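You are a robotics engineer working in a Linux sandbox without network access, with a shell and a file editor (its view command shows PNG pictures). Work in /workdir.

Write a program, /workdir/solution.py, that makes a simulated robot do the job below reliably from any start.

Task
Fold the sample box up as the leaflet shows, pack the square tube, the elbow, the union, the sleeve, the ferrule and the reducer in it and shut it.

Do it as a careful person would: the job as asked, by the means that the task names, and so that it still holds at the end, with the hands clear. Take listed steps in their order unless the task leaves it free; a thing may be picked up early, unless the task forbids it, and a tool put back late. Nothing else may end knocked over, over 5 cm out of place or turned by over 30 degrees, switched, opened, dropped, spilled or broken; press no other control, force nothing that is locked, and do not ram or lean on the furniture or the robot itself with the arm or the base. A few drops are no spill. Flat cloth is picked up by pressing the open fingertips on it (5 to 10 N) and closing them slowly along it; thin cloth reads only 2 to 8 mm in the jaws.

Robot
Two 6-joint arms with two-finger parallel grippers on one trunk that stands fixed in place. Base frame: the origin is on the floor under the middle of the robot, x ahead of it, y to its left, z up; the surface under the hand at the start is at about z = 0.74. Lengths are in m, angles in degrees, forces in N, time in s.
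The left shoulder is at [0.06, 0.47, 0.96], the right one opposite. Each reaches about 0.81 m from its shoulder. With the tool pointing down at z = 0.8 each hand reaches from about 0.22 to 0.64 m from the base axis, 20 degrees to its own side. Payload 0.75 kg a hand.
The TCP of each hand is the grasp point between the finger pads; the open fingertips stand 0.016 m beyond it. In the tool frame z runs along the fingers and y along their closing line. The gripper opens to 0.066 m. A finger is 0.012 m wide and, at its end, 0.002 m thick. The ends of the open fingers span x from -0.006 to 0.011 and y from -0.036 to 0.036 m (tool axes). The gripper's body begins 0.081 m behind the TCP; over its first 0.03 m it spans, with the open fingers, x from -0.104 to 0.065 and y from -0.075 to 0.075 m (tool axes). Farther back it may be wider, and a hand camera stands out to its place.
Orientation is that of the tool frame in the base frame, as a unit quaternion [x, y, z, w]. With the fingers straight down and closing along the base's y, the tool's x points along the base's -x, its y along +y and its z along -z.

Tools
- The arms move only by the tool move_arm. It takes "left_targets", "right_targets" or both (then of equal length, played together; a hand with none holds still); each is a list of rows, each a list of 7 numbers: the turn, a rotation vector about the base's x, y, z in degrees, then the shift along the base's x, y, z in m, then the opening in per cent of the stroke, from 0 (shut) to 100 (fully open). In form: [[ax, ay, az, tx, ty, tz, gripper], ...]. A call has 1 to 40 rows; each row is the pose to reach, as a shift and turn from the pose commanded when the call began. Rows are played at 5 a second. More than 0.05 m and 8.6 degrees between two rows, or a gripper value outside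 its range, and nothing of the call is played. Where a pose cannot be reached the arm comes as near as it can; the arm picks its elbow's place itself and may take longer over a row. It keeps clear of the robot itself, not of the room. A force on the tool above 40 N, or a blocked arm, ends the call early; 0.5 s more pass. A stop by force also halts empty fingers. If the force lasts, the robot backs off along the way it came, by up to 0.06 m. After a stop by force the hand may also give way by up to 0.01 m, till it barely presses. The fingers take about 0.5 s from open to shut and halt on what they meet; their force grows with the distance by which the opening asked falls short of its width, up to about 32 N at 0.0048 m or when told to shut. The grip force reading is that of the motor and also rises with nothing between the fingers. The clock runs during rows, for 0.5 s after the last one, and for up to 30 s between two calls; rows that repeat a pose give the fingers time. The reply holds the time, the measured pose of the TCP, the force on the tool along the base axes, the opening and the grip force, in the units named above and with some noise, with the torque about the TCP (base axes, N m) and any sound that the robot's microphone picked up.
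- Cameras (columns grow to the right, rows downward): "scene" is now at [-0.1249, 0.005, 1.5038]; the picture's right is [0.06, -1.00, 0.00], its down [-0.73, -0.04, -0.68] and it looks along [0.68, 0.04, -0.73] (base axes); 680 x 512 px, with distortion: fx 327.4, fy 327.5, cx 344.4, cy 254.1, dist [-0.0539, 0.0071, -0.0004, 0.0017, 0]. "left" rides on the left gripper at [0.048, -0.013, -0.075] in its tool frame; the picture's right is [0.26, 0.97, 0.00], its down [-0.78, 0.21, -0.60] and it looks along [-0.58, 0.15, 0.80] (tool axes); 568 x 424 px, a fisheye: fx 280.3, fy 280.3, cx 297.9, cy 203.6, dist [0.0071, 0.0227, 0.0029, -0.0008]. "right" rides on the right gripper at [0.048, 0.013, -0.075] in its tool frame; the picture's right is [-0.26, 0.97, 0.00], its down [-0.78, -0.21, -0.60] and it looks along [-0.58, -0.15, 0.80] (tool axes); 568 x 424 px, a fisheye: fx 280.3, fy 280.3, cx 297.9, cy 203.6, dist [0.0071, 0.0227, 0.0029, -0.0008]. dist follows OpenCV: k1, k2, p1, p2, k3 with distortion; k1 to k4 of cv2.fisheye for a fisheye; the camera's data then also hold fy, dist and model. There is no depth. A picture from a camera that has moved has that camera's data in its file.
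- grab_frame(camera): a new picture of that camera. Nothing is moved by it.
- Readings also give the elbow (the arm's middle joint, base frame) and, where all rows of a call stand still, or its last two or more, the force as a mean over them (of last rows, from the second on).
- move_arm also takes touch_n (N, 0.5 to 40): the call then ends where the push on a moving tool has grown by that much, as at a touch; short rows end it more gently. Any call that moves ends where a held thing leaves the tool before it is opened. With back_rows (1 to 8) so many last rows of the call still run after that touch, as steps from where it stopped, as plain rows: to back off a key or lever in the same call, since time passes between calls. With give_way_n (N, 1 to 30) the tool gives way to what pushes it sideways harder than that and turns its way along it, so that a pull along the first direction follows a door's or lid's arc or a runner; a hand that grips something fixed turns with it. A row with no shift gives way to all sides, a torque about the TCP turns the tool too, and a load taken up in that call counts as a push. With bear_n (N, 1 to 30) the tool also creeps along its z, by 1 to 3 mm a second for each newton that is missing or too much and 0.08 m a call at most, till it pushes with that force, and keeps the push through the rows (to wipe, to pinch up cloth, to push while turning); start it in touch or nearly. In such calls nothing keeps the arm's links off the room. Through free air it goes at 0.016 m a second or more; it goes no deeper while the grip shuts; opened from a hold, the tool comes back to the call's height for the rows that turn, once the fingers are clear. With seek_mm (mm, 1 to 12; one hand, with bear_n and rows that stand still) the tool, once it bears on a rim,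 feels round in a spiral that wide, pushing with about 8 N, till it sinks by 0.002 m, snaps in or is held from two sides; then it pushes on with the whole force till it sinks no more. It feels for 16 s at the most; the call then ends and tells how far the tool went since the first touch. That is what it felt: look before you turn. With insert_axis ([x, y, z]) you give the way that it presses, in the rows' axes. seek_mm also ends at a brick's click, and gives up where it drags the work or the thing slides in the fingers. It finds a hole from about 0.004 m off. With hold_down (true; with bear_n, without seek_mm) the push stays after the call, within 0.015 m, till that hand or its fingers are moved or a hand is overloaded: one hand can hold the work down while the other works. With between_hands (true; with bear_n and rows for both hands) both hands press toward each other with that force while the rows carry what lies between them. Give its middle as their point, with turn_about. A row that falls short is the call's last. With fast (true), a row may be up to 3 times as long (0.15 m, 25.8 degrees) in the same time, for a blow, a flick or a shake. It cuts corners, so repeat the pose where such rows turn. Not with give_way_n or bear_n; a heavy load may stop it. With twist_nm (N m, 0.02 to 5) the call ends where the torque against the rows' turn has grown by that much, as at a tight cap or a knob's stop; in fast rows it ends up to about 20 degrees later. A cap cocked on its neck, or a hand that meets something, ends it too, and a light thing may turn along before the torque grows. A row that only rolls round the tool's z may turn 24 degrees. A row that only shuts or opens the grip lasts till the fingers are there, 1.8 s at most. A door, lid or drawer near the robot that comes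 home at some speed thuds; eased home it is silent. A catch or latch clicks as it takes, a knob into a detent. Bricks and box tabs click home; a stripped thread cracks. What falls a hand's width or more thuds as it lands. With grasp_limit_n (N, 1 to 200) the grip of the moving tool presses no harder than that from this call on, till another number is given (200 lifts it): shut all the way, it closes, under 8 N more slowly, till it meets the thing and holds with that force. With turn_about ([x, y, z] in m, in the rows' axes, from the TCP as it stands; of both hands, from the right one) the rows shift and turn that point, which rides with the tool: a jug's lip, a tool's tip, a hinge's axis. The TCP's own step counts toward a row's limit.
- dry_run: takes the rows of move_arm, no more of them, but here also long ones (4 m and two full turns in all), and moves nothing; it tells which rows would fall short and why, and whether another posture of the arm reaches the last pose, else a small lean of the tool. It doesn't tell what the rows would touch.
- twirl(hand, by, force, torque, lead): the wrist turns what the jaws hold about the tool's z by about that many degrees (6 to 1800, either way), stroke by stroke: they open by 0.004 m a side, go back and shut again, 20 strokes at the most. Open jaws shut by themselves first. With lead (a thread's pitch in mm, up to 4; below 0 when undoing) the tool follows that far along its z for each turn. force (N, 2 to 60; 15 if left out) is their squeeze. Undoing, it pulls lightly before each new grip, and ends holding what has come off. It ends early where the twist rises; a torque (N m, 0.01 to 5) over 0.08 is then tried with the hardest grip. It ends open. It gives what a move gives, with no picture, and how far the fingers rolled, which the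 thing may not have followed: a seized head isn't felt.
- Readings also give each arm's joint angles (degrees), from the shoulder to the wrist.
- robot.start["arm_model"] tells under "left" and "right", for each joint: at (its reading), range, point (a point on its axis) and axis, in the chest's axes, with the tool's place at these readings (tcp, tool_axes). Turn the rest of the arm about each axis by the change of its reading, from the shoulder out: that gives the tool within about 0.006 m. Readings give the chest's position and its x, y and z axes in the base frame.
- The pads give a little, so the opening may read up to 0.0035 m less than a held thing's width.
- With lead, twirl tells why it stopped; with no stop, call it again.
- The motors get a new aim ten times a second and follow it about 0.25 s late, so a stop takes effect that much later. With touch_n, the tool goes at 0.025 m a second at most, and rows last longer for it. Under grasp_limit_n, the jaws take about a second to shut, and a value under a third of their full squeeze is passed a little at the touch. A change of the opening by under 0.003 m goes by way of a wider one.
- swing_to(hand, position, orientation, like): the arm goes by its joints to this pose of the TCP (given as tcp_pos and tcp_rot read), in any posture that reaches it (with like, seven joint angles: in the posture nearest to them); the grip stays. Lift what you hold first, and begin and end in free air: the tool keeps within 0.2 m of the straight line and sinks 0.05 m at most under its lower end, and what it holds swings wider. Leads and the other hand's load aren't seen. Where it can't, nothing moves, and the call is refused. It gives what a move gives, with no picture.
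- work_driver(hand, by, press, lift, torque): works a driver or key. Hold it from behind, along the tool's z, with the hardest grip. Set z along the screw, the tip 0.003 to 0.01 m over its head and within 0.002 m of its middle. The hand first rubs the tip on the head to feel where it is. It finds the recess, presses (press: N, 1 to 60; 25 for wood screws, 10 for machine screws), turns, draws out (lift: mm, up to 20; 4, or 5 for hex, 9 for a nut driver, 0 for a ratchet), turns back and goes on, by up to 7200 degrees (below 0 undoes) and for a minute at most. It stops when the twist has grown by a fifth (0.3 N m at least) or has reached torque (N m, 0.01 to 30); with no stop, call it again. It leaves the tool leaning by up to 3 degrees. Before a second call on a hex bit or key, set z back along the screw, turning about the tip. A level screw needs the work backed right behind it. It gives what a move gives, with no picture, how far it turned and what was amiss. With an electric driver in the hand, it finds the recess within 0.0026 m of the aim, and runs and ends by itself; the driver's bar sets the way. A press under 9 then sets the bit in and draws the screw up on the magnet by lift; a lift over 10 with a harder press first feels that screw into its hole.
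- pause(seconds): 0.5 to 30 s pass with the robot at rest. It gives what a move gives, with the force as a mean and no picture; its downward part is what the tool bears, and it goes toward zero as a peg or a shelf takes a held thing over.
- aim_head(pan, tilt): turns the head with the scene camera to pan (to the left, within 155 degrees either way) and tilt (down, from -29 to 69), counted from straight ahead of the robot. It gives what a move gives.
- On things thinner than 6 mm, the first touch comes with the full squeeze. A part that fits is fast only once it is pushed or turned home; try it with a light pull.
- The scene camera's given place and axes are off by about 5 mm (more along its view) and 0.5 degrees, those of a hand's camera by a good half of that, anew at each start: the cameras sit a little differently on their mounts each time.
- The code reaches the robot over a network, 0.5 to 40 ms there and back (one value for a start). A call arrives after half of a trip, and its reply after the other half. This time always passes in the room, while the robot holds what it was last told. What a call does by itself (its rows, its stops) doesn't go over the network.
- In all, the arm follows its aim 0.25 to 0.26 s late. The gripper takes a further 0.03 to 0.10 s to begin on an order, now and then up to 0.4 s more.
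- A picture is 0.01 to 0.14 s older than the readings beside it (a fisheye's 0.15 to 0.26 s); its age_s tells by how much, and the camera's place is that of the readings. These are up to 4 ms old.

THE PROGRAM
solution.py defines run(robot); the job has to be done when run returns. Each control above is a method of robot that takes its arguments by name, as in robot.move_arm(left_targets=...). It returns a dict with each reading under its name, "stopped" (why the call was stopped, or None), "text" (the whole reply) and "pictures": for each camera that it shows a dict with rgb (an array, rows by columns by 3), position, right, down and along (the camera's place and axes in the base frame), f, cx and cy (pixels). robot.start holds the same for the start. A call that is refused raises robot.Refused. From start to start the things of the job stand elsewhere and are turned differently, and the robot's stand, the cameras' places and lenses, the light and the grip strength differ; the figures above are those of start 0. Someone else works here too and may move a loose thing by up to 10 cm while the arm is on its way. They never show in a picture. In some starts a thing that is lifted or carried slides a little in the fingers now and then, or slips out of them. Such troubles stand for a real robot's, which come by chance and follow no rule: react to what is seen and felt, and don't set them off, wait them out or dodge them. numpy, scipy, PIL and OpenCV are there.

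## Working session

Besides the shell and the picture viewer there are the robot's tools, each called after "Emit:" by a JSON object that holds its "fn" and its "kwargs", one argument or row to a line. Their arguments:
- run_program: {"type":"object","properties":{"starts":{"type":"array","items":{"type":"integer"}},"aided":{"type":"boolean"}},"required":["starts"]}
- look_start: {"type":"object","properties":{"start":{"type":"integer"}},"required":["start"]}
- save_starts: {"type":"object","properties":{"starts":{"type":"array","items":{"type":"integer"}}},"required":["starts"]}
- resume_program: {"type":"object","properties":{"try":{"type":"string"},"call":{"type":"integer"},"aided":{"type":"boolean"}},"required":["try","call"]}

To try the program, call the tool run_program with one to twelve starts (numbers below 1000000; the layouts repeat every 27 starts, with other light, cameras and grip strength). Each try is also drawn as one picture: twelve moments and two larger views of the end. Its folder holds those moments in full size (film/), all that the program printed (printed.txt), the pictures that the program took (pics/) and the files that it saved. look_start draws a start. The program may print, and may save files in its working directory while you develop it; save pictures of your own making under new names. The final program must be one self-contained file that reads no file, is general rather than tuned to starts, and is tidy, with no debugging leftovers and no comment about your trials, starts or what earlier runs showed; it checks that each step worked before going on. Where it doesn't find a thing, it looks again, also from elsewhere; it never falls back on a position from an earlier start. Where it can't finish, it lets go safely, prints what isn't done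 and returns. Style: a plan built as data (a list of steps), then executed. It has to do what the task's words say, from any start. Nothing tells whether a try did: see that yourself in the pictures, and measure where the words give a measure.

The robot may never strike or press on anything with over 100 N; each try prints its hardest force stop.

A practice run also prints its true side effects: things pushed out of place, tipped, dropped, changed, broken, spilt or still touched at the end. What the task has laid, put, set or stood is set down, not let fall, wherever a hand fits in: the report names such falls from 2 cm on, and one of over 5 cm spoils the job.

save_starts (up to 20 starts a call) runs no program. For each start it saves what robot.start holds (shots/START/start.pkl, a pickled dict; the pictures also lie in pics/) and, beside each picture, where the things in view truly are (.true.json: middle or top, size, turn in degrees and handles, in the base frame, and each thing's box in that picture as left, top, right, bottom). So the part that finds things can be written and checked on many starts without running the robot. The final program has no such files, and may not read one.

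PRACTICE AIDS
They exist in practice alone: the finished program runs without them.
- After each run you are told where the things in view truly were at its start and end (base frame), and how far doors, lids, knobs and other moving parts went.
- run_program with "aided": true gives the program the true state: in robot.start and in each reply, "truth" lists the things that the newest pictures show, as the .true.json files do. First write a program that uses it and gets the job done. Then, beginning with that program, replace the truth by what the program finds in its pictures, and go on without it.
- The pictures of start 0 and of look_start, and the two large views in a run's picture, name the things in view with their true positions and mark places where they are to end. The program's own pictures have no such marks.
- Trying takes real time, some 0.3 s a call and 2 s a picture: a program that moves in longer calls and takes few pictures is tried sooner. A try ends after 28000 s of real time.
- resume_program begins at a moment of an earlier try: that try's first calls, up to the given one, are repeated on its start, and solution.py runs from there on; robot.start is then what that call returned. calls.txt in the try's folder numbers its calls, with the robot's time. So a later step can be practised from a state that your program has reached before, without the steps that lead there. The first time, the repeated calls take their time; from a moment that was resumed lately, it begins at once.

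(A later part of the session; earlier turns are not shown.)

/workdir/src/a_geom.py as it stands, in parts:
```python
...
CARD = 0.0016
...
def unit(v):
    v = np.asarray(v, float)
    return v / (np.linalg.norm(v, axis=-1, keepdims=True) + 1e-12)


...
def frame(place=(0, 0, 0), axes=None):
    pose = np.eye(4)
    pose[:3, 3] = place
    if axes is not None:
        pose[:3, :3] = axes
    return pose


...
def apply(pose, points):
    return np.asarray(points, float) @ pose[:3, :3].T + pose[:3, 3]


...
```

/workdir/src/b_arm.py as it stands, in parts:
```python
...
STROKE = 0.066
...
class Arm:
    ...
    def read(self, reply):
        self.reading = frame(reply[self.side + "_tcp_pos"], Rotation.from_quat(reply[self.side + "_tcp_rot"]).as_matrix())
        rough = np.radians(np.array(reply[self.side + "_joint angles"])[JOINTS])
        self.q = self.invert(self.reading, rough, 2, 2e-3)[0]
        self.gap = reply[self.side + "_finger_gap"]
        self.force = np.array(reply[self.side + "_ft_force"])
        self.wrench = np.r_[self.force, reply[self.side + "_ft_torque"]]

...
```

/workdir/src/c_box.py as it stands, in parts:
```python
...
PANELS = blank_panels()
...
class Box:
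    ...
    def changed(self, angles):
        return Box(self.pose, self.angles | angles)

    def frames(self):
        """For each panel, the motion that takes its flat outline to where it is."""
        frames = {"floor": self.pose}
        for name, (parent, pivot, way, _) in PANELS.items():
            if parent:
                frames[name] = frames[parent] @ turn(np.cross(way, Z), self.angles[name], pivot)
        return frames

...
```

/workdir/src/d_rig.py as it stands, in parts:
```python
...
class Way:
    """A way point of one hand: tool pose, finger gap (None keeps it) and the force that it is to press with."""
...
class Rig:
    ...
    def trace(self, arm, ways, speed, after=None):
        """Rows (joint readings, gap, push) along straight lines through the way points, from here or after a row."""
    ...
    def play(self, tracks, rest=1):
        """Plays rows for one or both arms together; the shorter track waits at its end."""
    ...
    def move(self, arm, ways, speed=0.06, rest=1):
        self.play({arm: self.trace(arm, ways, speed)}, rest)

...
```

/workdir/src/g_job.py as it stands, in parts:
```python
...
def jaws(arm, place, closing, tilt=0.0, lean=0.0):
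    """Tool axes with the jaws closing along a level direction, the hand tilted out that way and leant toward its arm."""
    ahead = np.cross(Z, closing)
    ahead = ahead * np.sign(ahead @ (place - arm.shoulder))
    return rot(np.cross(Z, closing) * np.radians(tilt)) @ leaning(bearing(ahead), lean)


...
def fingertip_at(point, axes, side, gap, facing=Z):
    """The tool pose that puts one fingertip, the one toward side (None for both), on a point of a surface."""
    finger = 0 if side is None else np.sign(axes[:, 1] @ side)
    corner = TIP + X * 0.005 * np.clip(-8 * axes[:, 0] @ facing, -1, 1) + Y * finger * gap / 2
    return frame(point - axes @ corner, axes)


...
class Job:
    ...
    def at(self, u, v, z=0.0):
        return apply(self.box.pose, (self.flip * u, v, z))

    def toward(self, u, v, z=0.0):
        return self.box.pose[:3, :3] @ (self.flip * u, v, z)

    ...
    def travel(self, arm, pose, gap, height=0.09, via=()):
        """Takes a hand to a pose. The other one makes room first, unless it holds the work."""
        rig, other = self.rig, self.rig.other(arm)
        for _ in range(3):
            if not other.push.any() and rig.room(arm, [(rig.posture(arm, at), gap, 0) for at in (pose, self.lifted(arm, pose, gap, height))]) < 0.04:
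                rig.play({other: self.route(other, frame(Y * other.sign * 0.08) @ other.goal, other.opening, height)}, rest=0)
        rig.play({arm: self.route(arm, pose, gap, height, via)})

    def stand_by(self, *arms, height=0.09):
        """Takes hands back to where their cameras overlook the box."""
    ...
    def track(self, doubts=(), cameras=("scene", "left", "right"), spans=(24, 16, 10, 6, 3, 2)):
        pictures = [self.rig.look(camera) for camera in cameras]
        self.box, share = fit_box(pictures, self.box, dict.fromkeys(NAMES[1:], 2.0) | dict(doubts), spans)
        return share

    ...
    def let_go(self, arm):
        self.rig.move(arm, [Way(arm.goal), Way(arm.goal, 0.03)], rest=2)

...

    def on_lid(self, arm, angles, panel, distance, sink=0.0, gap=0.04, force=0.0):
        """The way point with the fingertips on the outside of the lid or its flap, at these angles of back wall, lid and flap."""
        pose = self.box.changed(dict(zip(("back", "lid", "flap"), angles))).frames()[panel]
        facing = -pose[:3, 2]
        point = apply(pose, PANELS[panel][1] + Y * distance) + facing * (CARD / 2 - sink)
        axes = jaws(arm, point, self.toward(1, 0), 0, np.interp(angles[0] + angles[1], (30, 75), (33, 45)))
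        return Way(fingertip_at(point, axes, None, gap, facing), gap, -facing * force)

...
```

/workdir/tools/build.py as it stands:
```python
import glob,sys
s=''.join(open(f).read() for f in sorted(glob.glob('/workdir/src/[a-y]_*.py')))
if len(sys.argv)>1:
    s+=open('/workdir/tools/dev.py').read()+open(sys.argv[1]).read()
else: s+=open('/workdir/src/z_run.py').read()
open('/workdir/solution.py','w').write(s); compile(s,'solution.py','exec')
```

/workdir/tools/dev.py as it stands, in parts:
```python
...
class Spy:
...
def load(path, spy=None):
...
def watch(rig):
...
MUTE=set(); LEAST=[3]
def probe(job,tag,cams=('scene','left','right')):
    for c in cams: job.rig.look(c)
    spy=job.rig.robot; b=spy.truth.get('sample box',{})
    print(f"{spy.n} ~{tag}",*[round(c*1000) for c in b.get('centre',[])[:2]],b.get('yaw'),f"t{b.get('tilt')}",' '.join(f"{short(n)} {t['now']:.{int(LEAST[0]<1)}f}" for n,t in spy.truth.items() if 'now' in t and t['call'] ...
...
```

View /tmp/m.png

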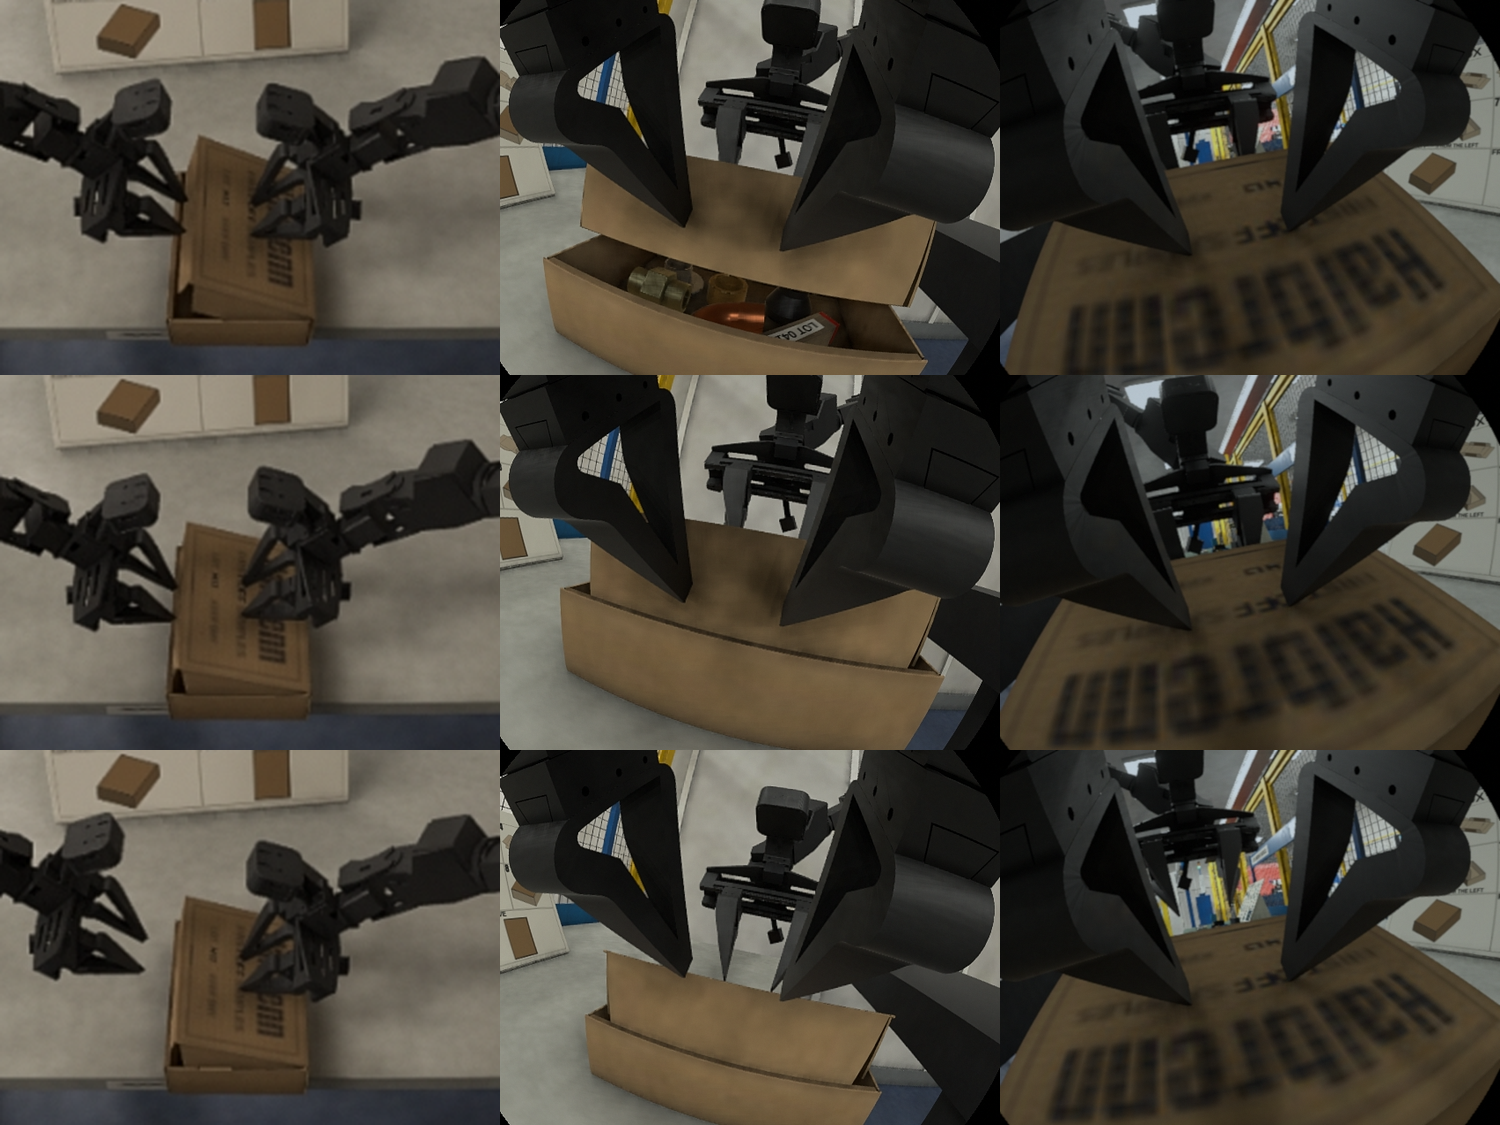

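```bash
cd /workdir && python3 - <<'EOF'
s=open('src/g_job.py').read()
a=s.index('    def on_lid(')
s=s[:a]+'''    def on_lid(self, panel, distance, back, lid, flap=0.0):
        """A point on the outside of the lid or its flap, and the way that it faces, with their creases at these angles."""
        pose = self.box.changed({"back": back, "lid": lid, "flap": flap}).frames()[panel]
        return apply(pose, PANELS[panel][1] + Y * distance - Z * CARD / 2), -pose[:3, 2]

    def rear_finger(self, point, tilt, gap, push=(0, 0, 0)):
        """The way point that puts the rear hand's leading finger on a point, with the other one behind and below it."""
        return Way(fingertip_at(point, jaws(self.rear, point, self.toward(0, 1), tilt), self.toward(0, -1), gap), gap, push)

    def under_lid(self, degrees):
        """The way point from which the rear hand holds the lid's end up at this angle, on the back of its finger."""
        tilt = np.interp(degrees, (30, 75), (35, 45))
        slope = np.radians(max(degrees, 113 - tilt))
        end = self.on_lid("lid", 0.142, min(degrees, 90), max(degrees - 90, 0))[0]
        return self.rear_finger(end - 0.022 * self.toward(0, np.cos(slope), np.sin(slope)), tilt, 0)

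    def swing_lid(self, last):
        """Gets the rear hand under the lid's end and pushes it up to an angle."""
        first = np.clip(self.box.angles["back"] + self.box.angles["lid"] - 10, 11, last)
        self.travel(self.rear, frame(self.toward(0, 0.045)) @ self.under_lid(first).pose, 0)
        self.rig.move(self.rear, [self.under_lid(a) for a in np.linspace(first, last, 14)], 0.09)

    def lift_lid(self):
        """Carries the flat lid off the table by its flap."""
        def pinch(back, tilt, gap, pull=0.0):
            point = self.on_lid("flap", 0.024, back, back / 6, 90 - tilt - back * 7 / 6)[0]
            return Way(fingertip_at(point, jaws(self.rear, point, self.toward(0, 1), tilt), None, 0), gap, pull * unit(point - self.at(0, 0.0746)))

        self.travel(self.rear, pinch(0, 22, 0).pose, STROKE)
        self.rig.move(self.rear, [pinch(0, 22, 0.008), pinch(0, 22, 0)], rest=3)
        self.rig.move(self.rear, [pinch(a, 22 - a / 2, 0, 2) for a in np.linspace(0, 60, 8)], 0.06)
        self.rig.move(self.rear, [pinch(a, 22 - a, 0) for a in np.linspace(50, 20, 4)] + [pinch(20, 2, STROKE)], 0.08)
        self.box.angles["back"] = 19

    def raise_back(self):
        """Stands the back wall up, while the front hand holds the tray by its front wall."""
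        place = self.at(0.03, -0.0724, 0.024)
        hold = fingertip_at(place, jaws(self.front, place, self.toward(0, -1), 4), None, 0)
        self.travel(self.front, hold, 0.04)
        self.rig.move(self.front, [Way(hold, 0.012), Way(hold, 0), Way(hold, 0, -Z * 2)], rest=3)
        if self.box.angles["back"] < 12:
            self.lift_lid()
        self.swing_lid(112)
        self.probe("up")
        self.rig.move(self.rear, [self.under_lid(a) for a in np.linspace(112, 28, 8)] + [Way(frame(self.toward(0, 0.045)) @ self.under_lid(28).pose)], 0.12)
        self.box.angles |= {"back": 32, "lid": 6}
        self.let_go(self.front)
        self.stand_by(self.front, self.rear)
        self.track({"back": 10, "lid": 5, "flap": 5})

    def shut_lid(self):
        """The rear hand brings the lid down and backs the box; the front one first stops it and then bends the flap in."""
        rig, front, rear, flap = self.rig, self.front, self.rear, self.box.angles["flap"]

        def span(lid, distance=0.055, back=0.0, down=0.0):
            point = self.on_lid("lid", distance, 90, lid)[0]
            across = (self.at(0, 0.076) - point) @ self.toward(0, 1)
            return self.rear_finger(point, np.degrees(np.arccos(np.clip(across / 0.062, 0.707, 1))), 0.062, self.toward(0, -back, -down))

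        def both_tips(point, facing, off=0.0, force=0.0):
            return Way(fingertip_at(point + facing * off, jaws(front, point, self.toward(1, 0), 0, 45), None, 0.05, facing), 0.05, -facing * force)

        def bend(lid, degrees, distance, off=0.0, force=0.0):
            return both_tips(*self.on_lid("flap", distance, 90, lid, degrees), off, force)

        wall = self.at(0, -0.0754, 0.035), self.toward(0, -1)
        self.travel(front, both_tips(*wall, 0.035).pose, 0.05)
        rig.move(front, [both_tips(*wall, 0.001)], 0.05)
        self.swing_lid(100)
        rig.move(rear, [span(a, s) for a, s in ((18, 0.11), (26, 0.085), (34, 0.06), (42, 0.055), (50, 0.055), (56, 0.055))], 0.06)
        self.probe("56")
        rig.move(front, [both_tips(*wall, 0.06), Way(frame(self.toward(0, -0.03)) @ bend(56, flap, 0.036, 0.025).pose), bend(56, flap, 0.036, 0.012)], 0.1)
        rig.play({front: rig.trace(front, [bend(56, a, 0.036, force=2) for a in np.linspace(flap, 120, 7)], 0.05),
                  rear: rig.trace(rear, [span(56), span(56, back=1), span(56, back=2)], 0.05)})
        self.probe("flap")
        rig.play({front: rig.trace(front, [bend(a, 120, r, force=2) for a, r in zip(np.linspace(58, 78, 8), np.linspace(0.036, 0.014, 8))], 0.08),
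                  rear: rig.trace(rear, [span(a, back=2, down=2) for a in np.linspace(58, 78, 8)], 0.08)})
        self.probe("in")
        rig.move(front, [Way(frame(self.toward(0, -0.03, 0.005)) @ front.goal), Way(frame(self.toward(0, -0.03, 0.04)) @ front.goal),
                         both_tips(*self.on_lid("lid", 0.125, 90, 78), 0.015)], 0.08)
        self.probe("out")
        rig.play({front: rig.trace(front, [both_tips(*self.on_lid("lid", 0.125, 90, a), force=f) for a, f in ((78, 0), (84, 2), (90, 3), (90, 7))], 0.04),
                  rear: rig.trace(rear, [span(a) for a in (78, 78, 78, 84, 90)], 0.04)}, rest=3)
        self.probe("home")
        rig.play({arm: rig.trace(arm, [Way(arm.goal), Way(frame(self.toward(0, 0.008 * (arm is rear), 0.03)) @ arm.goal)], 0.03) for arm in (front, rear)})
        self.box.angles |= {"back": 90, "lid": 90, "flap": 90}
        self.stand_by(front, rear)
        self.track({"back": 5, "lid": 10})
'''
open('src/g_job.py','w').write(s)
EOF
cat > exp/e10.py <<'EOF'
def run(robot):
    spy=Spy(robot); job=load('/workdir/runs/056_start12/p.pkl',spy); watch(job.rig); MUTE.update({'Rbe','Lbe','Rside','Lside','Rfe','Lfe','front','top','inner','Rwing','Lwing'})
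    job.track()
    if job.box.angles['back']<20: return
    job.shut_lid()
    spy.pause(seconds=20); job.probe('later')
EOF
python3 tools/build.py exp/e10.py
```

```text
(no output)
```

Emit:
{"fn": "resume_program", "kwargs": {
  "try": "056_start12",
  "call": 537,
  "aided": true
}}

```text
start 12: the program ran to its end; ended at 972 s after 39 calls; force stops 0; side effects: none; picture: runs/057_start12/film.png
truly, at the start (base frame, m): sample box middle [0.409, 0.037, 0.741], turned -180.0 degrees; square tube middle [0.642, 0.426, 0.75], turned 44.0 degrees; sample box inside top [0.409, 0.036, 0.742], turned -180.0 degrees; elbow middle [0.422, 0.386, 0.752], turned -74.0 degrees; union middle [0.674, 0.343, 0.755], turned -92.0 degrees; sleeve middle [0.631, -0.371, 0.75], turned 3.0 degrees; ferrule middle [0.408, -0.326, 0.751], turned -142.0 degrees; reducer middle [0.309, -0.344, 0.755], turned -159.0 degrees; sample box inner wall middle [0.408, 0.198, 0.741], turned to -0.0 degrees (shut 90.0, open 0.0); sample box wall top middle [0.408, 0.169, 0.741], turned to -0.0 degrees (shut 90.0, open 0.0); sample box front wall middle [0.408, 0.139, 0.741], turned to -0.0 degrees (shut 90.0, open 0.0); sample box right lid wing middle [0.292, -0.167, 0.741], turned to 0.0 degrees (shut 90.0, open 0.0); sample box right front ear middle [0.281, 0.138, 0.741], turned to -0.0 degrees (shut 90.0, open 0.0); sample box right back ear middle [0.282, -0.064, 0.741], turned to 0.0 degrees (shut 90.0, open 0.0); sample box lid middle [0.41, -0.162, 0.741], turned to 0.0 degrees (shut 90.0, open 0.0); sample box back wall middle [0.41, -0.064, 0.741], turned to -0.0 degrees (shut 90.0, open 0.0)
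truly, at the end (base frame, m): sample box wall top middle [0.368, 0.075, 0.795], turned to 94.3 degrees (shut 90.0, open 0.0); sample box front wall middle [0.368, 0.077, 0.768], turned to 89.5 degrees (shut 90.0, open 0.0); sample box inner wall middle [0.368, 0.072, 0.768], turned to 84.9 degrees (shut 90.0, open 0.0); sample box lid flap middle [0.368, 0.069, 0.768], turned to 86.3 degrees (shut 90.0, open 0.0); sample box back wall middle [0.367, -0.073, 0.768], turned to 87.9 degrees (shut 90.0, open 0.0); sample box lid middle [0.367, -0.003, 0.793], turned to 93.6 degrees (shut 90.0, open 0.0); sample box right side middle [0.266, 0.003, 0.768], turned to 89.6 degrees (shut 90.0, open 0.0); sample box left side middle [0.469, 0.002, 0.768], turned to 89.6 degrees (shut 90.0, open 0.0)
truly, parts that move: sample box inner wall turns from 90 (shut) to 0 (open) degrees: -0 at the start, -0 to 85 on the way, 84.9 at the end; sample box wall top turns from 90 (shut) to 0 (open) degrees: -0 at the start, -0 to 94.3 on the way, 94.3 at the end; sample box front wall turns from 90 (shut) to 0 (open) degrees: -0 at the start, -0 to 89.5 on the way, 89.5 at the end; sample box right lid wing turns from 90 (shut) to 0 (open) degrees: 0 at the start, 0 to 91.2 on the way, 91.2 at the end; sample box right front ear turns from 90 (shut) to 0 (open) degrees: -0 at the start, -0 to -0 on the way, -0 at the end; sample box right back ear turns from 90 (shut) to 0 (open) degrees: 0 at the start, 0 to 90.2 on the way, 90.2 at the end; sample box lid turns from 90 (shut) to 0 (open) degrees: 0 at the start, 0 to 93.6 on the way, 93.6 at the end; sample box back wall turns from 90 (shut) to 0 (open) degrees: -0 at the start, -0 to 90.5 on the way, 87.9 at the end
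542 track 0.89: box 368 4 179.9 / 368 1 179 t0 | back 31 lid 7/6 flap 54/55
550 ~56 367 1 179.0 t0 flap 54 lid 54 back 90 l d[1, -2, -1] F[-3, 3, 3] g49 r d[1, 0, 2] F[-8, -8, 5] g62
555 ~flap 367 2 179.0 t0 flap 120 lid 55 back 90 l d[0, -1, 2] F[-8, 9, 4] g49 r d[1, 1, 2] F[-4, -6, 4] g63
559 ~in 367 2 179.0 t0 flap 116 lid 76 back 90 l d[0, -1, 1] F[2, 1, 3] g49 r d[1, 1, 2] F[-9, -12, 6] g63
563 ~out 368 2 179.0 t0 flap 98 lid 77 back 90 l d[0, 0, 0] F[-6, 8, 3] g49 r d[1, 1, 0] F[-6, -9, 4] g63
567 ~home 368 2 179.0 t0 flap 88 lid 92 back 90 l d[-1, 3, -5] F[1, -3, 11] g50 r d[0, 0, -1] F[-8, -9, 2] g62
572 track 0.79: box 367 3 -179.7 / 368 2 179 t0 | back 88/88 lid 90/94 flap 85/86
576 ~later 368 2 179.0 t0 flap 86 lid 94 back 88 l d[-1, 1, -1] F[8, -8, -4] g66 r d[1, 1, 0] F[8, 9, -3] g66
```

```bash
cd /workdir && ls && wc -l src/*.py tools/*.py && cat src/a_geom.py
```

```text
exp
pics
runs
shots
solution.py
src
start0
tools
   154 src/a_geom.py
   184 src/b_arm.py
   223 src/c_box.py
   140 src/d_rig.py
    52 src/e_calib.py
   146 src/f_parts.py
    36 src/f_track.py
   440 src/g_job.py
   124 src/h_pack.py
    36 tools/ba.py
     6 tools/build.py
    33 tools/cam.py
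   119 tools/dev.py
    53 tools/flat.py
    23 tools/fric.py
    25 tools/kin.py
    25 tools/kp.py
    22 tools/lib.py
    16 tools/mont.py
    15 tools/resid.py
    39 tools/slots.py
  1911 total
import re
from itertools import combinations

import cv2
import numpy as np
from scipy.ndimage import gaussian_filter, map_coordinates, median_filter
from scipy.optimize import least_squares
from scipy.spatial.distance import cdist
from scipy.spatial.transform import Rotation

TABLE = 0.74
CARD = 0.0016
X, Y, Z = np.eye(3)


class Trouble(Exception):
    """A step that could not be done."""


class Halted(Trouble):
    """A move that ended early."""


# ---------------------------------------------------------------- geometry

def unit(v):
    v = np.asarray(v, float)
    return v / (np.linalg.norm(v, axis=-1, keepdims=True) + 1e-12)


def rot(vector):
    """Rotation matrix of a rotation vector in radians."""
    return cv2.Rodrigues(np.asarray(vector, float))[0]


def rotvec(matrix):
    return Rotation.from_matrix(matrix).as_rotvec()


def frame(place=(0, 0, 0), axes=None):
    pose = np.eye(4)
    pose[:3, 3] = place
    if axes is not None:
        pose[:3, :3] = axes
    return pose


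def turn(axis, degrees, pivot=(0, 0, 0)):
    """The rigid motion that turns about an axis through a pivot."""
    axes = rot(unit(axis) * np.radians(degrees))
    return frame(pivot - axes @ np.asarray(pivot, float), axes)


def inverse(pose):
    return frame(-pose[:3, :3].T @ pose[:3, 3], pose[:3, :3].T)


def apply(pose, points):
    return np.asarray(points, float) @ pose[:3, :3].T + pose[:3, 3]


def twist(values):
    """A small motion given as rotation vector and shift."""
    return frame(values[3:6], rot(values[:3]))


def blend(first, second, share):
    step = rotvec(second[:3, :3] @ first[:3, :3].T)
    return frame(first[:3, 3] + share * (second[:3, 3] - first[:3, 3]), rot(step * share) @ first[:3, :3])


def apart(first, second):
    """Distance and angle (degrees) between two poses."""
    return (np.linalg.norm(first[:3, 3] - second[:3, 3]),
            np.degrees(np.linalg.norm(rotvec(second[:3, :3] @ first[:3, :3].T))))


def wrap(degrees):
    return (degrees + 180) % 360 - 180


def heading(degrees):
    return np.array([np.cos(np.radians(degrees)), np.sin(np.radians(degrees)), 0.0])


def bearing(vector):
    return np.degrees(np.arctan2(vector[1], vector[0]))


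def tool_axes(along, closing):
    """Tool axes with the fingers along one direction and their closing line nearest to another."""
    z = unit(along)
    y = unit(closing - z * np.dot(closing, z))
    return np.column_stack([np.cross(y, z), y, z])


# ---------------------------------------------------------------- pictures

class Picture:
    """One picture with its lens, its pose in the room and two maps: log brightness and log red/blue."""

    def __init__(self, data):
        self.rgb = np.asarray(data["rgb"])[..., :3]
        axes = Rotation.from_matrix(np.column_stack([data["right"], data["down"], data["along"]])).as_matrix()
        self.pose = frame(data["position"], axes)
        self.focal = np.array([data["f"], data.get("fy", data["f"])], float)
        self.centre = np.array([data["cx"], data["cy"]], float)
        self.dist = np.array(data.get("dist", np.zeros(5)), float)
        self.fisheye = data.get("model") == "fisheye"
        values = self.rgb.astype(np.float32) + 4
        self.warmth = gaussian_filter(np.log(values[..., 0] / values[..., 2]), 0.8)
        self.light = gaussian_filter(np.log(values.mean(2)), 0.7)
        self.hidden = np.zeros(self.light.shape, np.float32)

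    def colours(self):
        """Log red/green and log green/blue, both against the table's, and log brightness."""
        logs = np.log(gaussian_filter(self.rgb.astype(np.float32) + 4, (0.7, 0.7, 0)))
        lit = self.light > np.percentile(self.light, 95) - 0.5
        table = lit & (self.warmth < np.percentile(self.warmth[lit], 10) + 0.12)
        return [layer - np.median(layer[table]) for layer in (logs[..., 0] - logs[..., 1], logs[..., 1] - logs[..., 2])] + [self.light]

    def lens(self, local):
        """Pixels of points given in the camera's frame."""
        k = self.dist
        if self.fisheye:
            radius = np.hypot(local[..., 0], local[..., 1]) + 1e-12
            angle = np.minimum(np.arctan2(radius, local[..., 2]), 1.7)
            a2 = angle * angle
            scale = angle * (1 + a2 * (k[0] + a2 * (k[1] + a2 * (k[2] + a2 * k[3])))) / radius
            return local[..., :2] * scale[..., None] * self.focal + self.centre
        depth = np.maximum(local[..., 2], 1e-3)
        x, y = local[..., 0] / depth, local[..., 1] / depth
        r2 = np.minimum(x * x + y * y, 3.0)
        gain = 1 + r2 * (k[0] + r2 * (k[1] + r2 * k[4]))
        bent = np.stack([x * gain + 2 * k[2] * x * y + k[3] * (r2 + 2 * x * x),
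                         y * gain + k[2] * (r2 + 2 * y * y) + 2 * k[3] * x * y], -1)
        return bent * self.focal + self.centre

    def project(self, points):
        return self.lens(apply(inverse(self.pose), points))

    def rays(self, pixels):
        pixels = np.asarray(pixels, float).reshape(-1, 1, 2)
        matrix = np.array([[self.focal[0], 0, self.centre[0]], [0, self.focal[1], self.centre[1]], [0, 0, 1]])
        undo = cv2.fisheye.undistortPoints if self.fisheye else cv2.undistortPoints
        flat = undo(pixels, matrix, self.dist).reshape(-1, 2)
        return unit(np.column_stack([flat, np.ones(len(flat))])) @ self.pose[:3, :3].T

    def on_plane(self, pixels, height):
        rays = self.rays(pixels)
        return self.pose[:3, 3] + rays * ((height - self.pose[2, 3]) / rays[:, 2])[:, None]

    def sample(self, image, pixels, outside=0.0):
        return map_coordinates(image, [pixels[..., 1], pixels[..., 0]], order=1, cval=outside)
```

```bash
cd /workdir && cat src/b_arm.py src/d_rig.py
```

```text
# ---------------------------------------------------------------- arms

JOINTS = [0, 1, 3, 4, 5, 6]
STROKE = 0.066
TIP = np.array([0.003, 0.0, 0.0168])
MOUNTS = {"left": frame((0.0482, -0.0127, -0.0748), rot((-0.5439, -0.4181, 1.2644))),
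          "right": frame((0.0482, 0.0128, -0.0742), rot((-0.4481, -0.5825, 1.7594)))}
FINGER = np.array([(0.008, 0.0, 0.0168), (-0.0019, 0.0, 0.0169), (-0.0273, 0.0069, -0.055), (0.0165, 0.0199, -0.025),
                   (0.008, 0.0024, 0.0168), (-0.0019, 0.002, 0.0169), (-0.013, 0.02, -0.025), (-0.028, 0.026, -0.055),
                   (0.028, 0.0069, -0.042), (0.028, 0.026, -0.042), (0.028, 0.0069, -0.055), (0.028, 0.026, -0.06),
                   (-0.02, 0.008, -0.081), (0.02, 0.008, -0.081), (-0.02, 0.03, -0.081), (0.02, 0.03, -0.081)])
STIFFNESS = np.array([110.0, 265.0, 227.0, 15.0, 37.0, 10.0])


class Arm:
    """Kinematics of one arm, its calibration and the play that friction leaves in its joints."""

    def __init__(self, start, side):
        model = start["arm_model"][side]
        self.side = side
        self.sign = 1 if side == "left" else -1
        self.zero = np.radians(np.array(model["at"])[JOINTS])
        self.limits = np.radians(np.array(model["range"])[JOINTS])
        self.pivots = np.array(model["point"])[JOINTS] + start["chest position"]
        self.axes = unit(np.array(model["axis"])[JOINTS])
        self.home = frame(np.add(model["tcp"], start["chest position"]),
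                          Rotation.from_matrix(np.array(model["tool_axes"]).T).as_matrix())
        self.shoulder = self.pivots[1]
        self.offsets = np.zeros(6)
        self.mount = MOUNTS[side]
        self.way = np.zeros(6)
        self.opening = STROKE
        self.push = np.zeros(3)
        self.read(start)
        self.order = self.reading.copy()
        self.goal, self.aim, self.lost = self.pose, self.q, False

    def chain(self, q):
        """The flange pose at these joint angles, with each joint's axis and a point on it."""
        axes, place = np.eye(3), np.zeros(3)
        lines, points = [], []
        for axis, pivot, angle in zip(self.axes, self.pivots, q - self.zero):
            lines.append(axes @ axis)
            points.append(axes @ pivot + place)
            step = rot(axis * angle)
            place = place + axes @ (pivot - step @ pivot)
            axes = axes @ step
        return frame(place, axes) @ self.home, np.array(lines), np.array(points)

    def jacobian(self, q):
        pose, lines, points = self.chain(q)
        return pose, np.vstack([np.cross(lines, pose[:3, 3] - points).T, lines.T])

    def invert(self, target, q, rounds=40, damping=2e-6):
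        """Joint angles near q that bring the flange to the target, and the error that is left."""
        for _ in range(rounds):
            pose, jacobian = self.jacobian(q)
            error = np.r_[target[:3, 3] - pose[:3, 3], 0.2 * rotvec(target[:3, :3] @ pose[:3, :3].T)]
            if np.linalg.norm(error) < 3e-5:
                break
            jacobian[3:] *= 0.2
            step = jacobian.T @ np.linalg.solve(jacobian @ jacobian.T + damping * np.eye(6), error)
            q = np.clip(q + step * min(1.0, 0.3 / np.abs(step).max()), *self.limits.T)
        return q, np.linalg.norm(error)

    def true_pose(self, q):
        return self.chain(q + self.offsets)[0]

    def solve(self, pose, q):
        """Joint readings at which the fingers truly stand at this pose."""
        q, error = self.invert(pose, q + self.offsets)
        return q - self.offsets, error

    def read(self, reply):
        self.reading = frame(reply[self.side + "_tcp_pos"], Rotation.from_quat(reply[self.side + "_tcp_rot"]).as_matrix())
        rough = np.radians(np.array(reply[self.side + "_joint angles"])[JOINTS])
        self.q = self.invert(self.reading, rough, 2, 2e-3)[0]
        self.gap = reply[self.side + "_finger_gap"]
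        self.force = np.array(reply[self.side + "_ft_force"])
        self.wrench = np.r_[self.force, reply[self.side + "_ft_torque"]]

    @property
    def pose(self):
        return self.true_pose(self.q)

    def lag(self, q):
        """How far each joint sags under the arm's weight, and how far friction makes it trail its order."""
        pose, lines, points = self.chain(q)
        hand = pose[:3, 3] - 0.1 * pose[:3, 2]
        arm_lever = np.cross(0.3 * points[2] + 0.35 * points[4] + 0.35 * hand - points[1], lines[1])[2]
        hand_lever = np.cross(hand - points[4], lines[4])[2]
        return (np.radians([0, 3.6 * arm_lever, 0.33, 0, 2.8 * hand_lever, 0]),
                np.radians([0.14, 0.4 + 1.9 * arm_lever, 0.38, 0.12, 0.22, 0.14]))

    def orders(self, path, pushes):
        """Poses to command so that the joints, lagging by their play, follow a path of joint angles."""
        poses = []
        for q, push in zip(path, pushes):
            aim = q + self.jacobian(q)[1][:3].T @ push / STIFFNESS
            moved = np.abs(aim - self.aim) > np.radians(0.06)
            self.way, self.aim = np.where(moved, np.sign(aim - self.aim), self.way), np.where(moved, aim, self.aim)
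            sag, play = self.lag(q)
            poses.append(self.chain(aim + self.way * play - sag)[0])
        return poses

    def postures(self, pose):
        """The sets of joint readings that reach a pose, elbow up."""
        wrist = pose[:3, 3] - 0.2 * pose[:3, 2] - self.shoulder
        swing = -self.sign * np.arctan2(wrist[1], wrist[0])
        first = self.solve(pose, self.q)
        found = [first[0]] if first[1] < 3e-4 else []
        for roll, pitch, spin in ((0, 1, 0), (0, 1, 2.2), (0, 1, -2.2), (1.5, 1, -1.5), (-1.5, 1, 1.5), (0, -0.5, 1), (0, -0.5, -1)):
            if found:
                break
            q, error = self.solve(pose, np.array([swing, 0.5, 1.5, roll, pitch, spin]))
            found += [q] * bool(error < 3e-4)
        for q in found[:1]:
            flipped = q + self.offsets
            flipped[3:] = flipped[3] + np.pi, -flipped[4], flipped[5] + np.pi
            flipped[[3, 5]] = (flipped[[3, 5]] + np.pi) % (2 * np.pi) - np.pi
            other, error = self.solve(pose, flipped - self.offsets)
            found += [other] * bool(error < 3e-4)
        return found


def finger_points(gap):
    """The corners of both fingers in the tool's frame."""
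    return np.array([(FINGER + (0, gap / 2, 0)) * (1, side, 1) for side in (-1, 1)])


def hand_blocks(gap):
    """The hand as blocks in the tool's frame, each by two opposite corners."""
    return np.array([[(-0.033, -0.075, -0.115), (0.033, 0.075, -0.081)], [(-0.104, -0.022, -0.135), (-0.04, 0.022, -0.085)],
                     [(0.03, -0.025, -0.1), (0.065, 0.025, -0.07)], [(-0.03, -0.03, -0.24), (0.03, 0.03, -0.12)],
                     [(-0.028, -gap / 2 - 0.027, -0.081), (0.028, gap / 2 + 0.027, -0.04)],
                     [(-0.01, -gap / 2 - 0.012, -0.04), (0.014, gap / 2 + 0.012, 0.017)]])


def hand_points(gap):
    grid = np.array(np.meshgrid(*[np.linspace(0, 1, 5)] * 3)).reshape(3, -1).T
    return np.vstack([low + grid * (high - low) for low, high in hand_blocks(gap)])


def hand_skin(gap):
    """Points on the tapering fingers and on the corners of the hand's body, in the tool's frame."""
    fingers = [(x, side * (gap / 2 + y), TIP[2] - back) for back in np.arange(0, 0.057, 0.008) for side in (-1, 1)
               for y in (0, 0.002 + 0.43 * back) for x in np.linspace(-0.002 - 0.35 * back, 0.008 + 0.34 * back, 3)]
    return np.vstack([fingers, hand_points(gap)[:375:4]])


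def hand_distance(points, pose, gap):
    """How near some points come to a hand."""
    local, blocks = apply(inverse(pose), points)[:, None], hand_blocks(gap)
    return np.linalg.norm(np.maximum(np.maximum(blocks[:, 0] - local, local - blocks[:, 1]), 0), axis=2).min()


def fit_mount(pictures, side):
    """Where the hand's camera sits on the tool, from the outline of the open fingertips."""
    light = np.exp(np.percentile([picture.light for picture in pictures], 75, axis=0))
    places, ways = [], []
    for sign, corners in zip((-1, 1), finger_points(STROKE)):
        for first, second, count, sense in ((4, 3, 14, -1), (0, 1, 6, 1), (1, 2, 18, 1)):
            for share in np.linspace(0.12, 0.8, count):
                places.append(corners[first] + share * (corners[second] - corners[first]))
                ways.append((corners[second] - corners[first]) * sign * sense)
    places, ways = np.array(places), np.array(ways)

    def pixels(shift, points):
        return pictures[0].lens(apply(inverse(MOUNTS[side]), points - shift))

    shift = np.zeros(3)
    for span in (32, 24, 16, 10, 6, 3):
        spots = pixels(shift, places)
        across = unit((pixels(shift, places + 1e-3 * ways) - spots) @ [[0, 1], [-1, 0]])
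        steps = np.arange(-span - 2, span + 2.01, 0.25)
        profile = pictures[0].sample(light, spots[:, None] + across[:, None] * steps[:, None])
        rise = (profile[:, 12:-4] - profile[:, 4:-12]) * (profile[:, :-16] < 0.7 * profile[:, 16:])
        found = spots + across * steps[8:-8][rise.argmax(1)][:, None]
        clear = rise.max(1) > 15
        shift = least_squares(lambda s: np.r_[((pixels(s, places) - found) * across).sum(1) * clear, s / 0.01],
                              shift, x_scale=0.001, loss="cauchy", f_scale=span / 5).x
    return frame(shift) @ MOUNTS[side]


# ---------------------------------------------------------------- the robot

class Way:
    """A way point of one hand: tool pose, finger gap (None keeps it) and the force that it is to press with."""

    def __init__(self, pose, gap=None, push=(0, 0, 0)):
        self.pose, self.gap, self.push = pose, gap, np.array(push, float)


class Rig:
    """Moves the calibrated arms and takes pictures."""

    def __init__(self, robot):
        self.robot = robot
        self.arms = {side: Arm(robot.start, side) for side in ("left", "right")}
        self.scene_error = np.eye(4)
        self.clicks = 0

    def note(self, reply):
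        for arm in self.arms.values():
            arm.read(reply)
        self.clicks += str(reply.get("heard")).count("click")
        return reply

    def look(self, camera):
        picture = Picture(self.robot.grab_frame(camera=camera)["pictures"][camera])
        dark = picture.light < np.percentile(picture.light, 90) - 0.95
        dark &= picture.warmth < np.median(picture.warmth[dark]) + 0.3
        if camera == "scene":
            picture.pose = self.scene_error @ picture.pose
        else:
            arm = self.arms[camera]
            picture.pose, picture.q = arm.pose @ arm.mount, arm.q
        picture.hidden = cv2.dilate(cv2.morphologyEx(dark.astype(np.float32), cv2.MORPH_OPEN, np.ones((4, 4))), np.ones((5, 5)))
        return picture

    def command(self, arm, order, q):
        """Commands a pose outright. Rows only tell changes, and a stop leaves it unknown what they start from."""
        self.note(self.robot.swing_to(hand=arm.side, position=order[:3, 3].tolist(),
                                      orientation=Rotation.from_matrix(order[:3, :3]).as_quat().tolist(),
                                      like=np.degrees(np.insert(q, 2, 0)).tolist()))
        arm.order, arm.lost = order, False

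    def swing(self, arm, q):
        arm.way = np.sign(q - arm.q)
        self.command(arm, arm.chain(q)[0], q)
        arm.goal, arm.aim, arm.push = arm.pose, arm.q, np.zeros(3)

    def trace(self, arm, ways, speed, after=None):
        """Rows (joint readings, gap, push) along straight lines through the way points, from here or after a row."""
        rows, q = [], after[0] if after else arm.q
        last = Way(arm.true_pose(q), *after[1:]) if after else Way(arm.goal, arm.opening, arm.push)
        for way in ways:
            way = Way(way.pose, last.gap if way.gap is None else way.gap, way.push)
            distance, angle = apart(last.pose, way.pose)
            count = int(max(distance / (0.2 * speed), angle / min(6.0, 80 * speed), abs(way.gap - last.gap) / 0.025) + 0.999) or 1
            for share in np.arange(1, count + 1) / count:
                q, error = arm.solve(blend(last.pose, way.pose, share), q)
                if error > 0.002:
                    raise Trouble(f"the {arm.side} hand cannot reach {way.pose[:3, 3].round(3)}")
                rows.append((q, last.gap + share * (way.gap - last.gap), last.push + share * (way.push - last.push)))
            last = way
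        return rows

    def other(self, arm):
        return self.arms["left" if arm.side == "right" else "right"]

    def room(self, arm, rows):
        """How near the hand comes to the other one along these rows."""
        other = self.other(arm)
        return min(hand_distance(apply(arm.true_pose(q), hand_points(gap)), other.goal, other.opening) for q, gap, _ in rows)

    def play(self, tracks, rest=1):
        """Plays rows for one or both arms together; the shorter track waits at its end."""
        if len(tracks) == 1 and any(self.room(arm, rows[1:] or rows) <= 0 for arm, rows in tracks.items()):
            raise Trouble("the hands would meet")
        length = max(len(rows) for rows in tracks.values()) + rest
        orders = [{arm: (arm.order, arm.opening) for arm in self.arms.values()} for _ in range(length)]
        for arm, rows in tracks.items():
            rows = rows + rows[-1:] * (length - len(rows))
            for order, pose, row in zip(orders, arm.orders([row[0] for row in rows], [row[2] for row in rows]), rows):
                order[arm] = (pose, row[1])
        while orders:
            orders = orders[self.send(orders):]
        for arm, rows in tracks.items():
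            arm.goal, arm.push = arm.true_pose(rows[-1][0]), rows[-1][2]

    def send(self, orders):
        """Makes one call of as many orders as fit into it, and tells how many of them are done."""
        steps, last = [], {arm: arm.order for arm in self.arms.values()}
        for index, order in enumerate(orders):
            spans = [apart(last[arm], pose) for arm, (pose, _) in order.items()]
            count = int(max(max(distance / 0.048, angle / 8.3) for distance, angle in spans)) + 1
            steps += [(index + part // count, {arm: (blend(last[arm], pose, part / count), gap) for arm, (pose, gap) in order.items()})
                      for part in range(1, count + 1)]
            last = {arm: pose for arm, (pose, _) in order.items()}
        steps = steps[:40]
        reply = self.note(self.robot.move_arm(**{arm.side + "_targets": [
            [*np.degrees(rotvec(step[arm][0][:3, :3] @ arm.order[:3, :3].T)).tolist(),
             *(step[arm][0][:3, 3] - arm.order[:3, 3]).tolist(), float(np.clip(step[arm][1] / STROKE, 0, 1) * 100)]
            for _, step in steps] for arm in last}))
        stop, row = str(reply["stopped"]), re.search(r"row (\d+)", str(reply["stopped"]))
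        done, step = steps[min(int(row[1]), len(steps)) - 1 if row else -1]
        for arm in last:
            arm.order, arm.opening = step[arm]
        if "left the tool" in stop:
            for arm in sorted(last, key=lambda arm: -np.linalg.norm(arm.push)):
                self.command(arm, arm.order, arm.q)
        elif reply["stopped"] or "out of reach" in reply["text"]:
            for arm in last:
                arm.order, arm.goal, arm.aim, arm.push, arm.lost = arm.reading.copy(), arm.pose, arm.q, np.zeros(3), True
            raise Halted(stop if reply["stopped"] else "a pose was out of reach")
        return done

    def move(self, arm, ways, speed=0.06, rest=1):
        self.play({arm: self.trace(arm, ways, speed)}, rest)

    def steer(self, arm, ways, speed=0.04, most=7.0, spy=None):
        """Takes way points one call at a time, each time pushing harder against what held the hand off the last one."""
        extra = np.zeros(3)
        for way in ways:
            self.move(arm, [Way(way.pose, way.gap, way.push + extra)], speed)
            reach = arm.jacobian(arm.q)[1][:3]
            extra += 0.7 * np.linalg.solve(reach / STIFFNESS @ reach.T, (arm.goal - arm.pose)[:3, 3])
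            extra *= min(1, most / np.linalg.norm(extra))
            if spy: spy(extra)

    def glide(self, arm, q, gap=None, first=None):
        """Rows that take the joints straight to a posture."""
        gap, first = arm.opening if gap is None else gap, arm.q if first is None else first
        count = int(max(np.abs(q - first).max() / 0.16, apart(arm.true_pose(first), arm.true_pose(q))[0] / 0.03)) + 1
        return [(first + (q - first) * share, gap, np.zeros(3)) for share in np.arange(1, count + 1) / count]

    def posture(self, arm, pose, near=None):
        found, near = arm.postures(pose), arm.q if near is None else near
        if not found:
            raise Trouble(f"the {arm.side} hand cannot reach {pose[:3, 3].round(3)}")
        return min(found, key=lambda q: np.abs(q - near)[3:].sum() + 0.5 * abs(q[3]))
```

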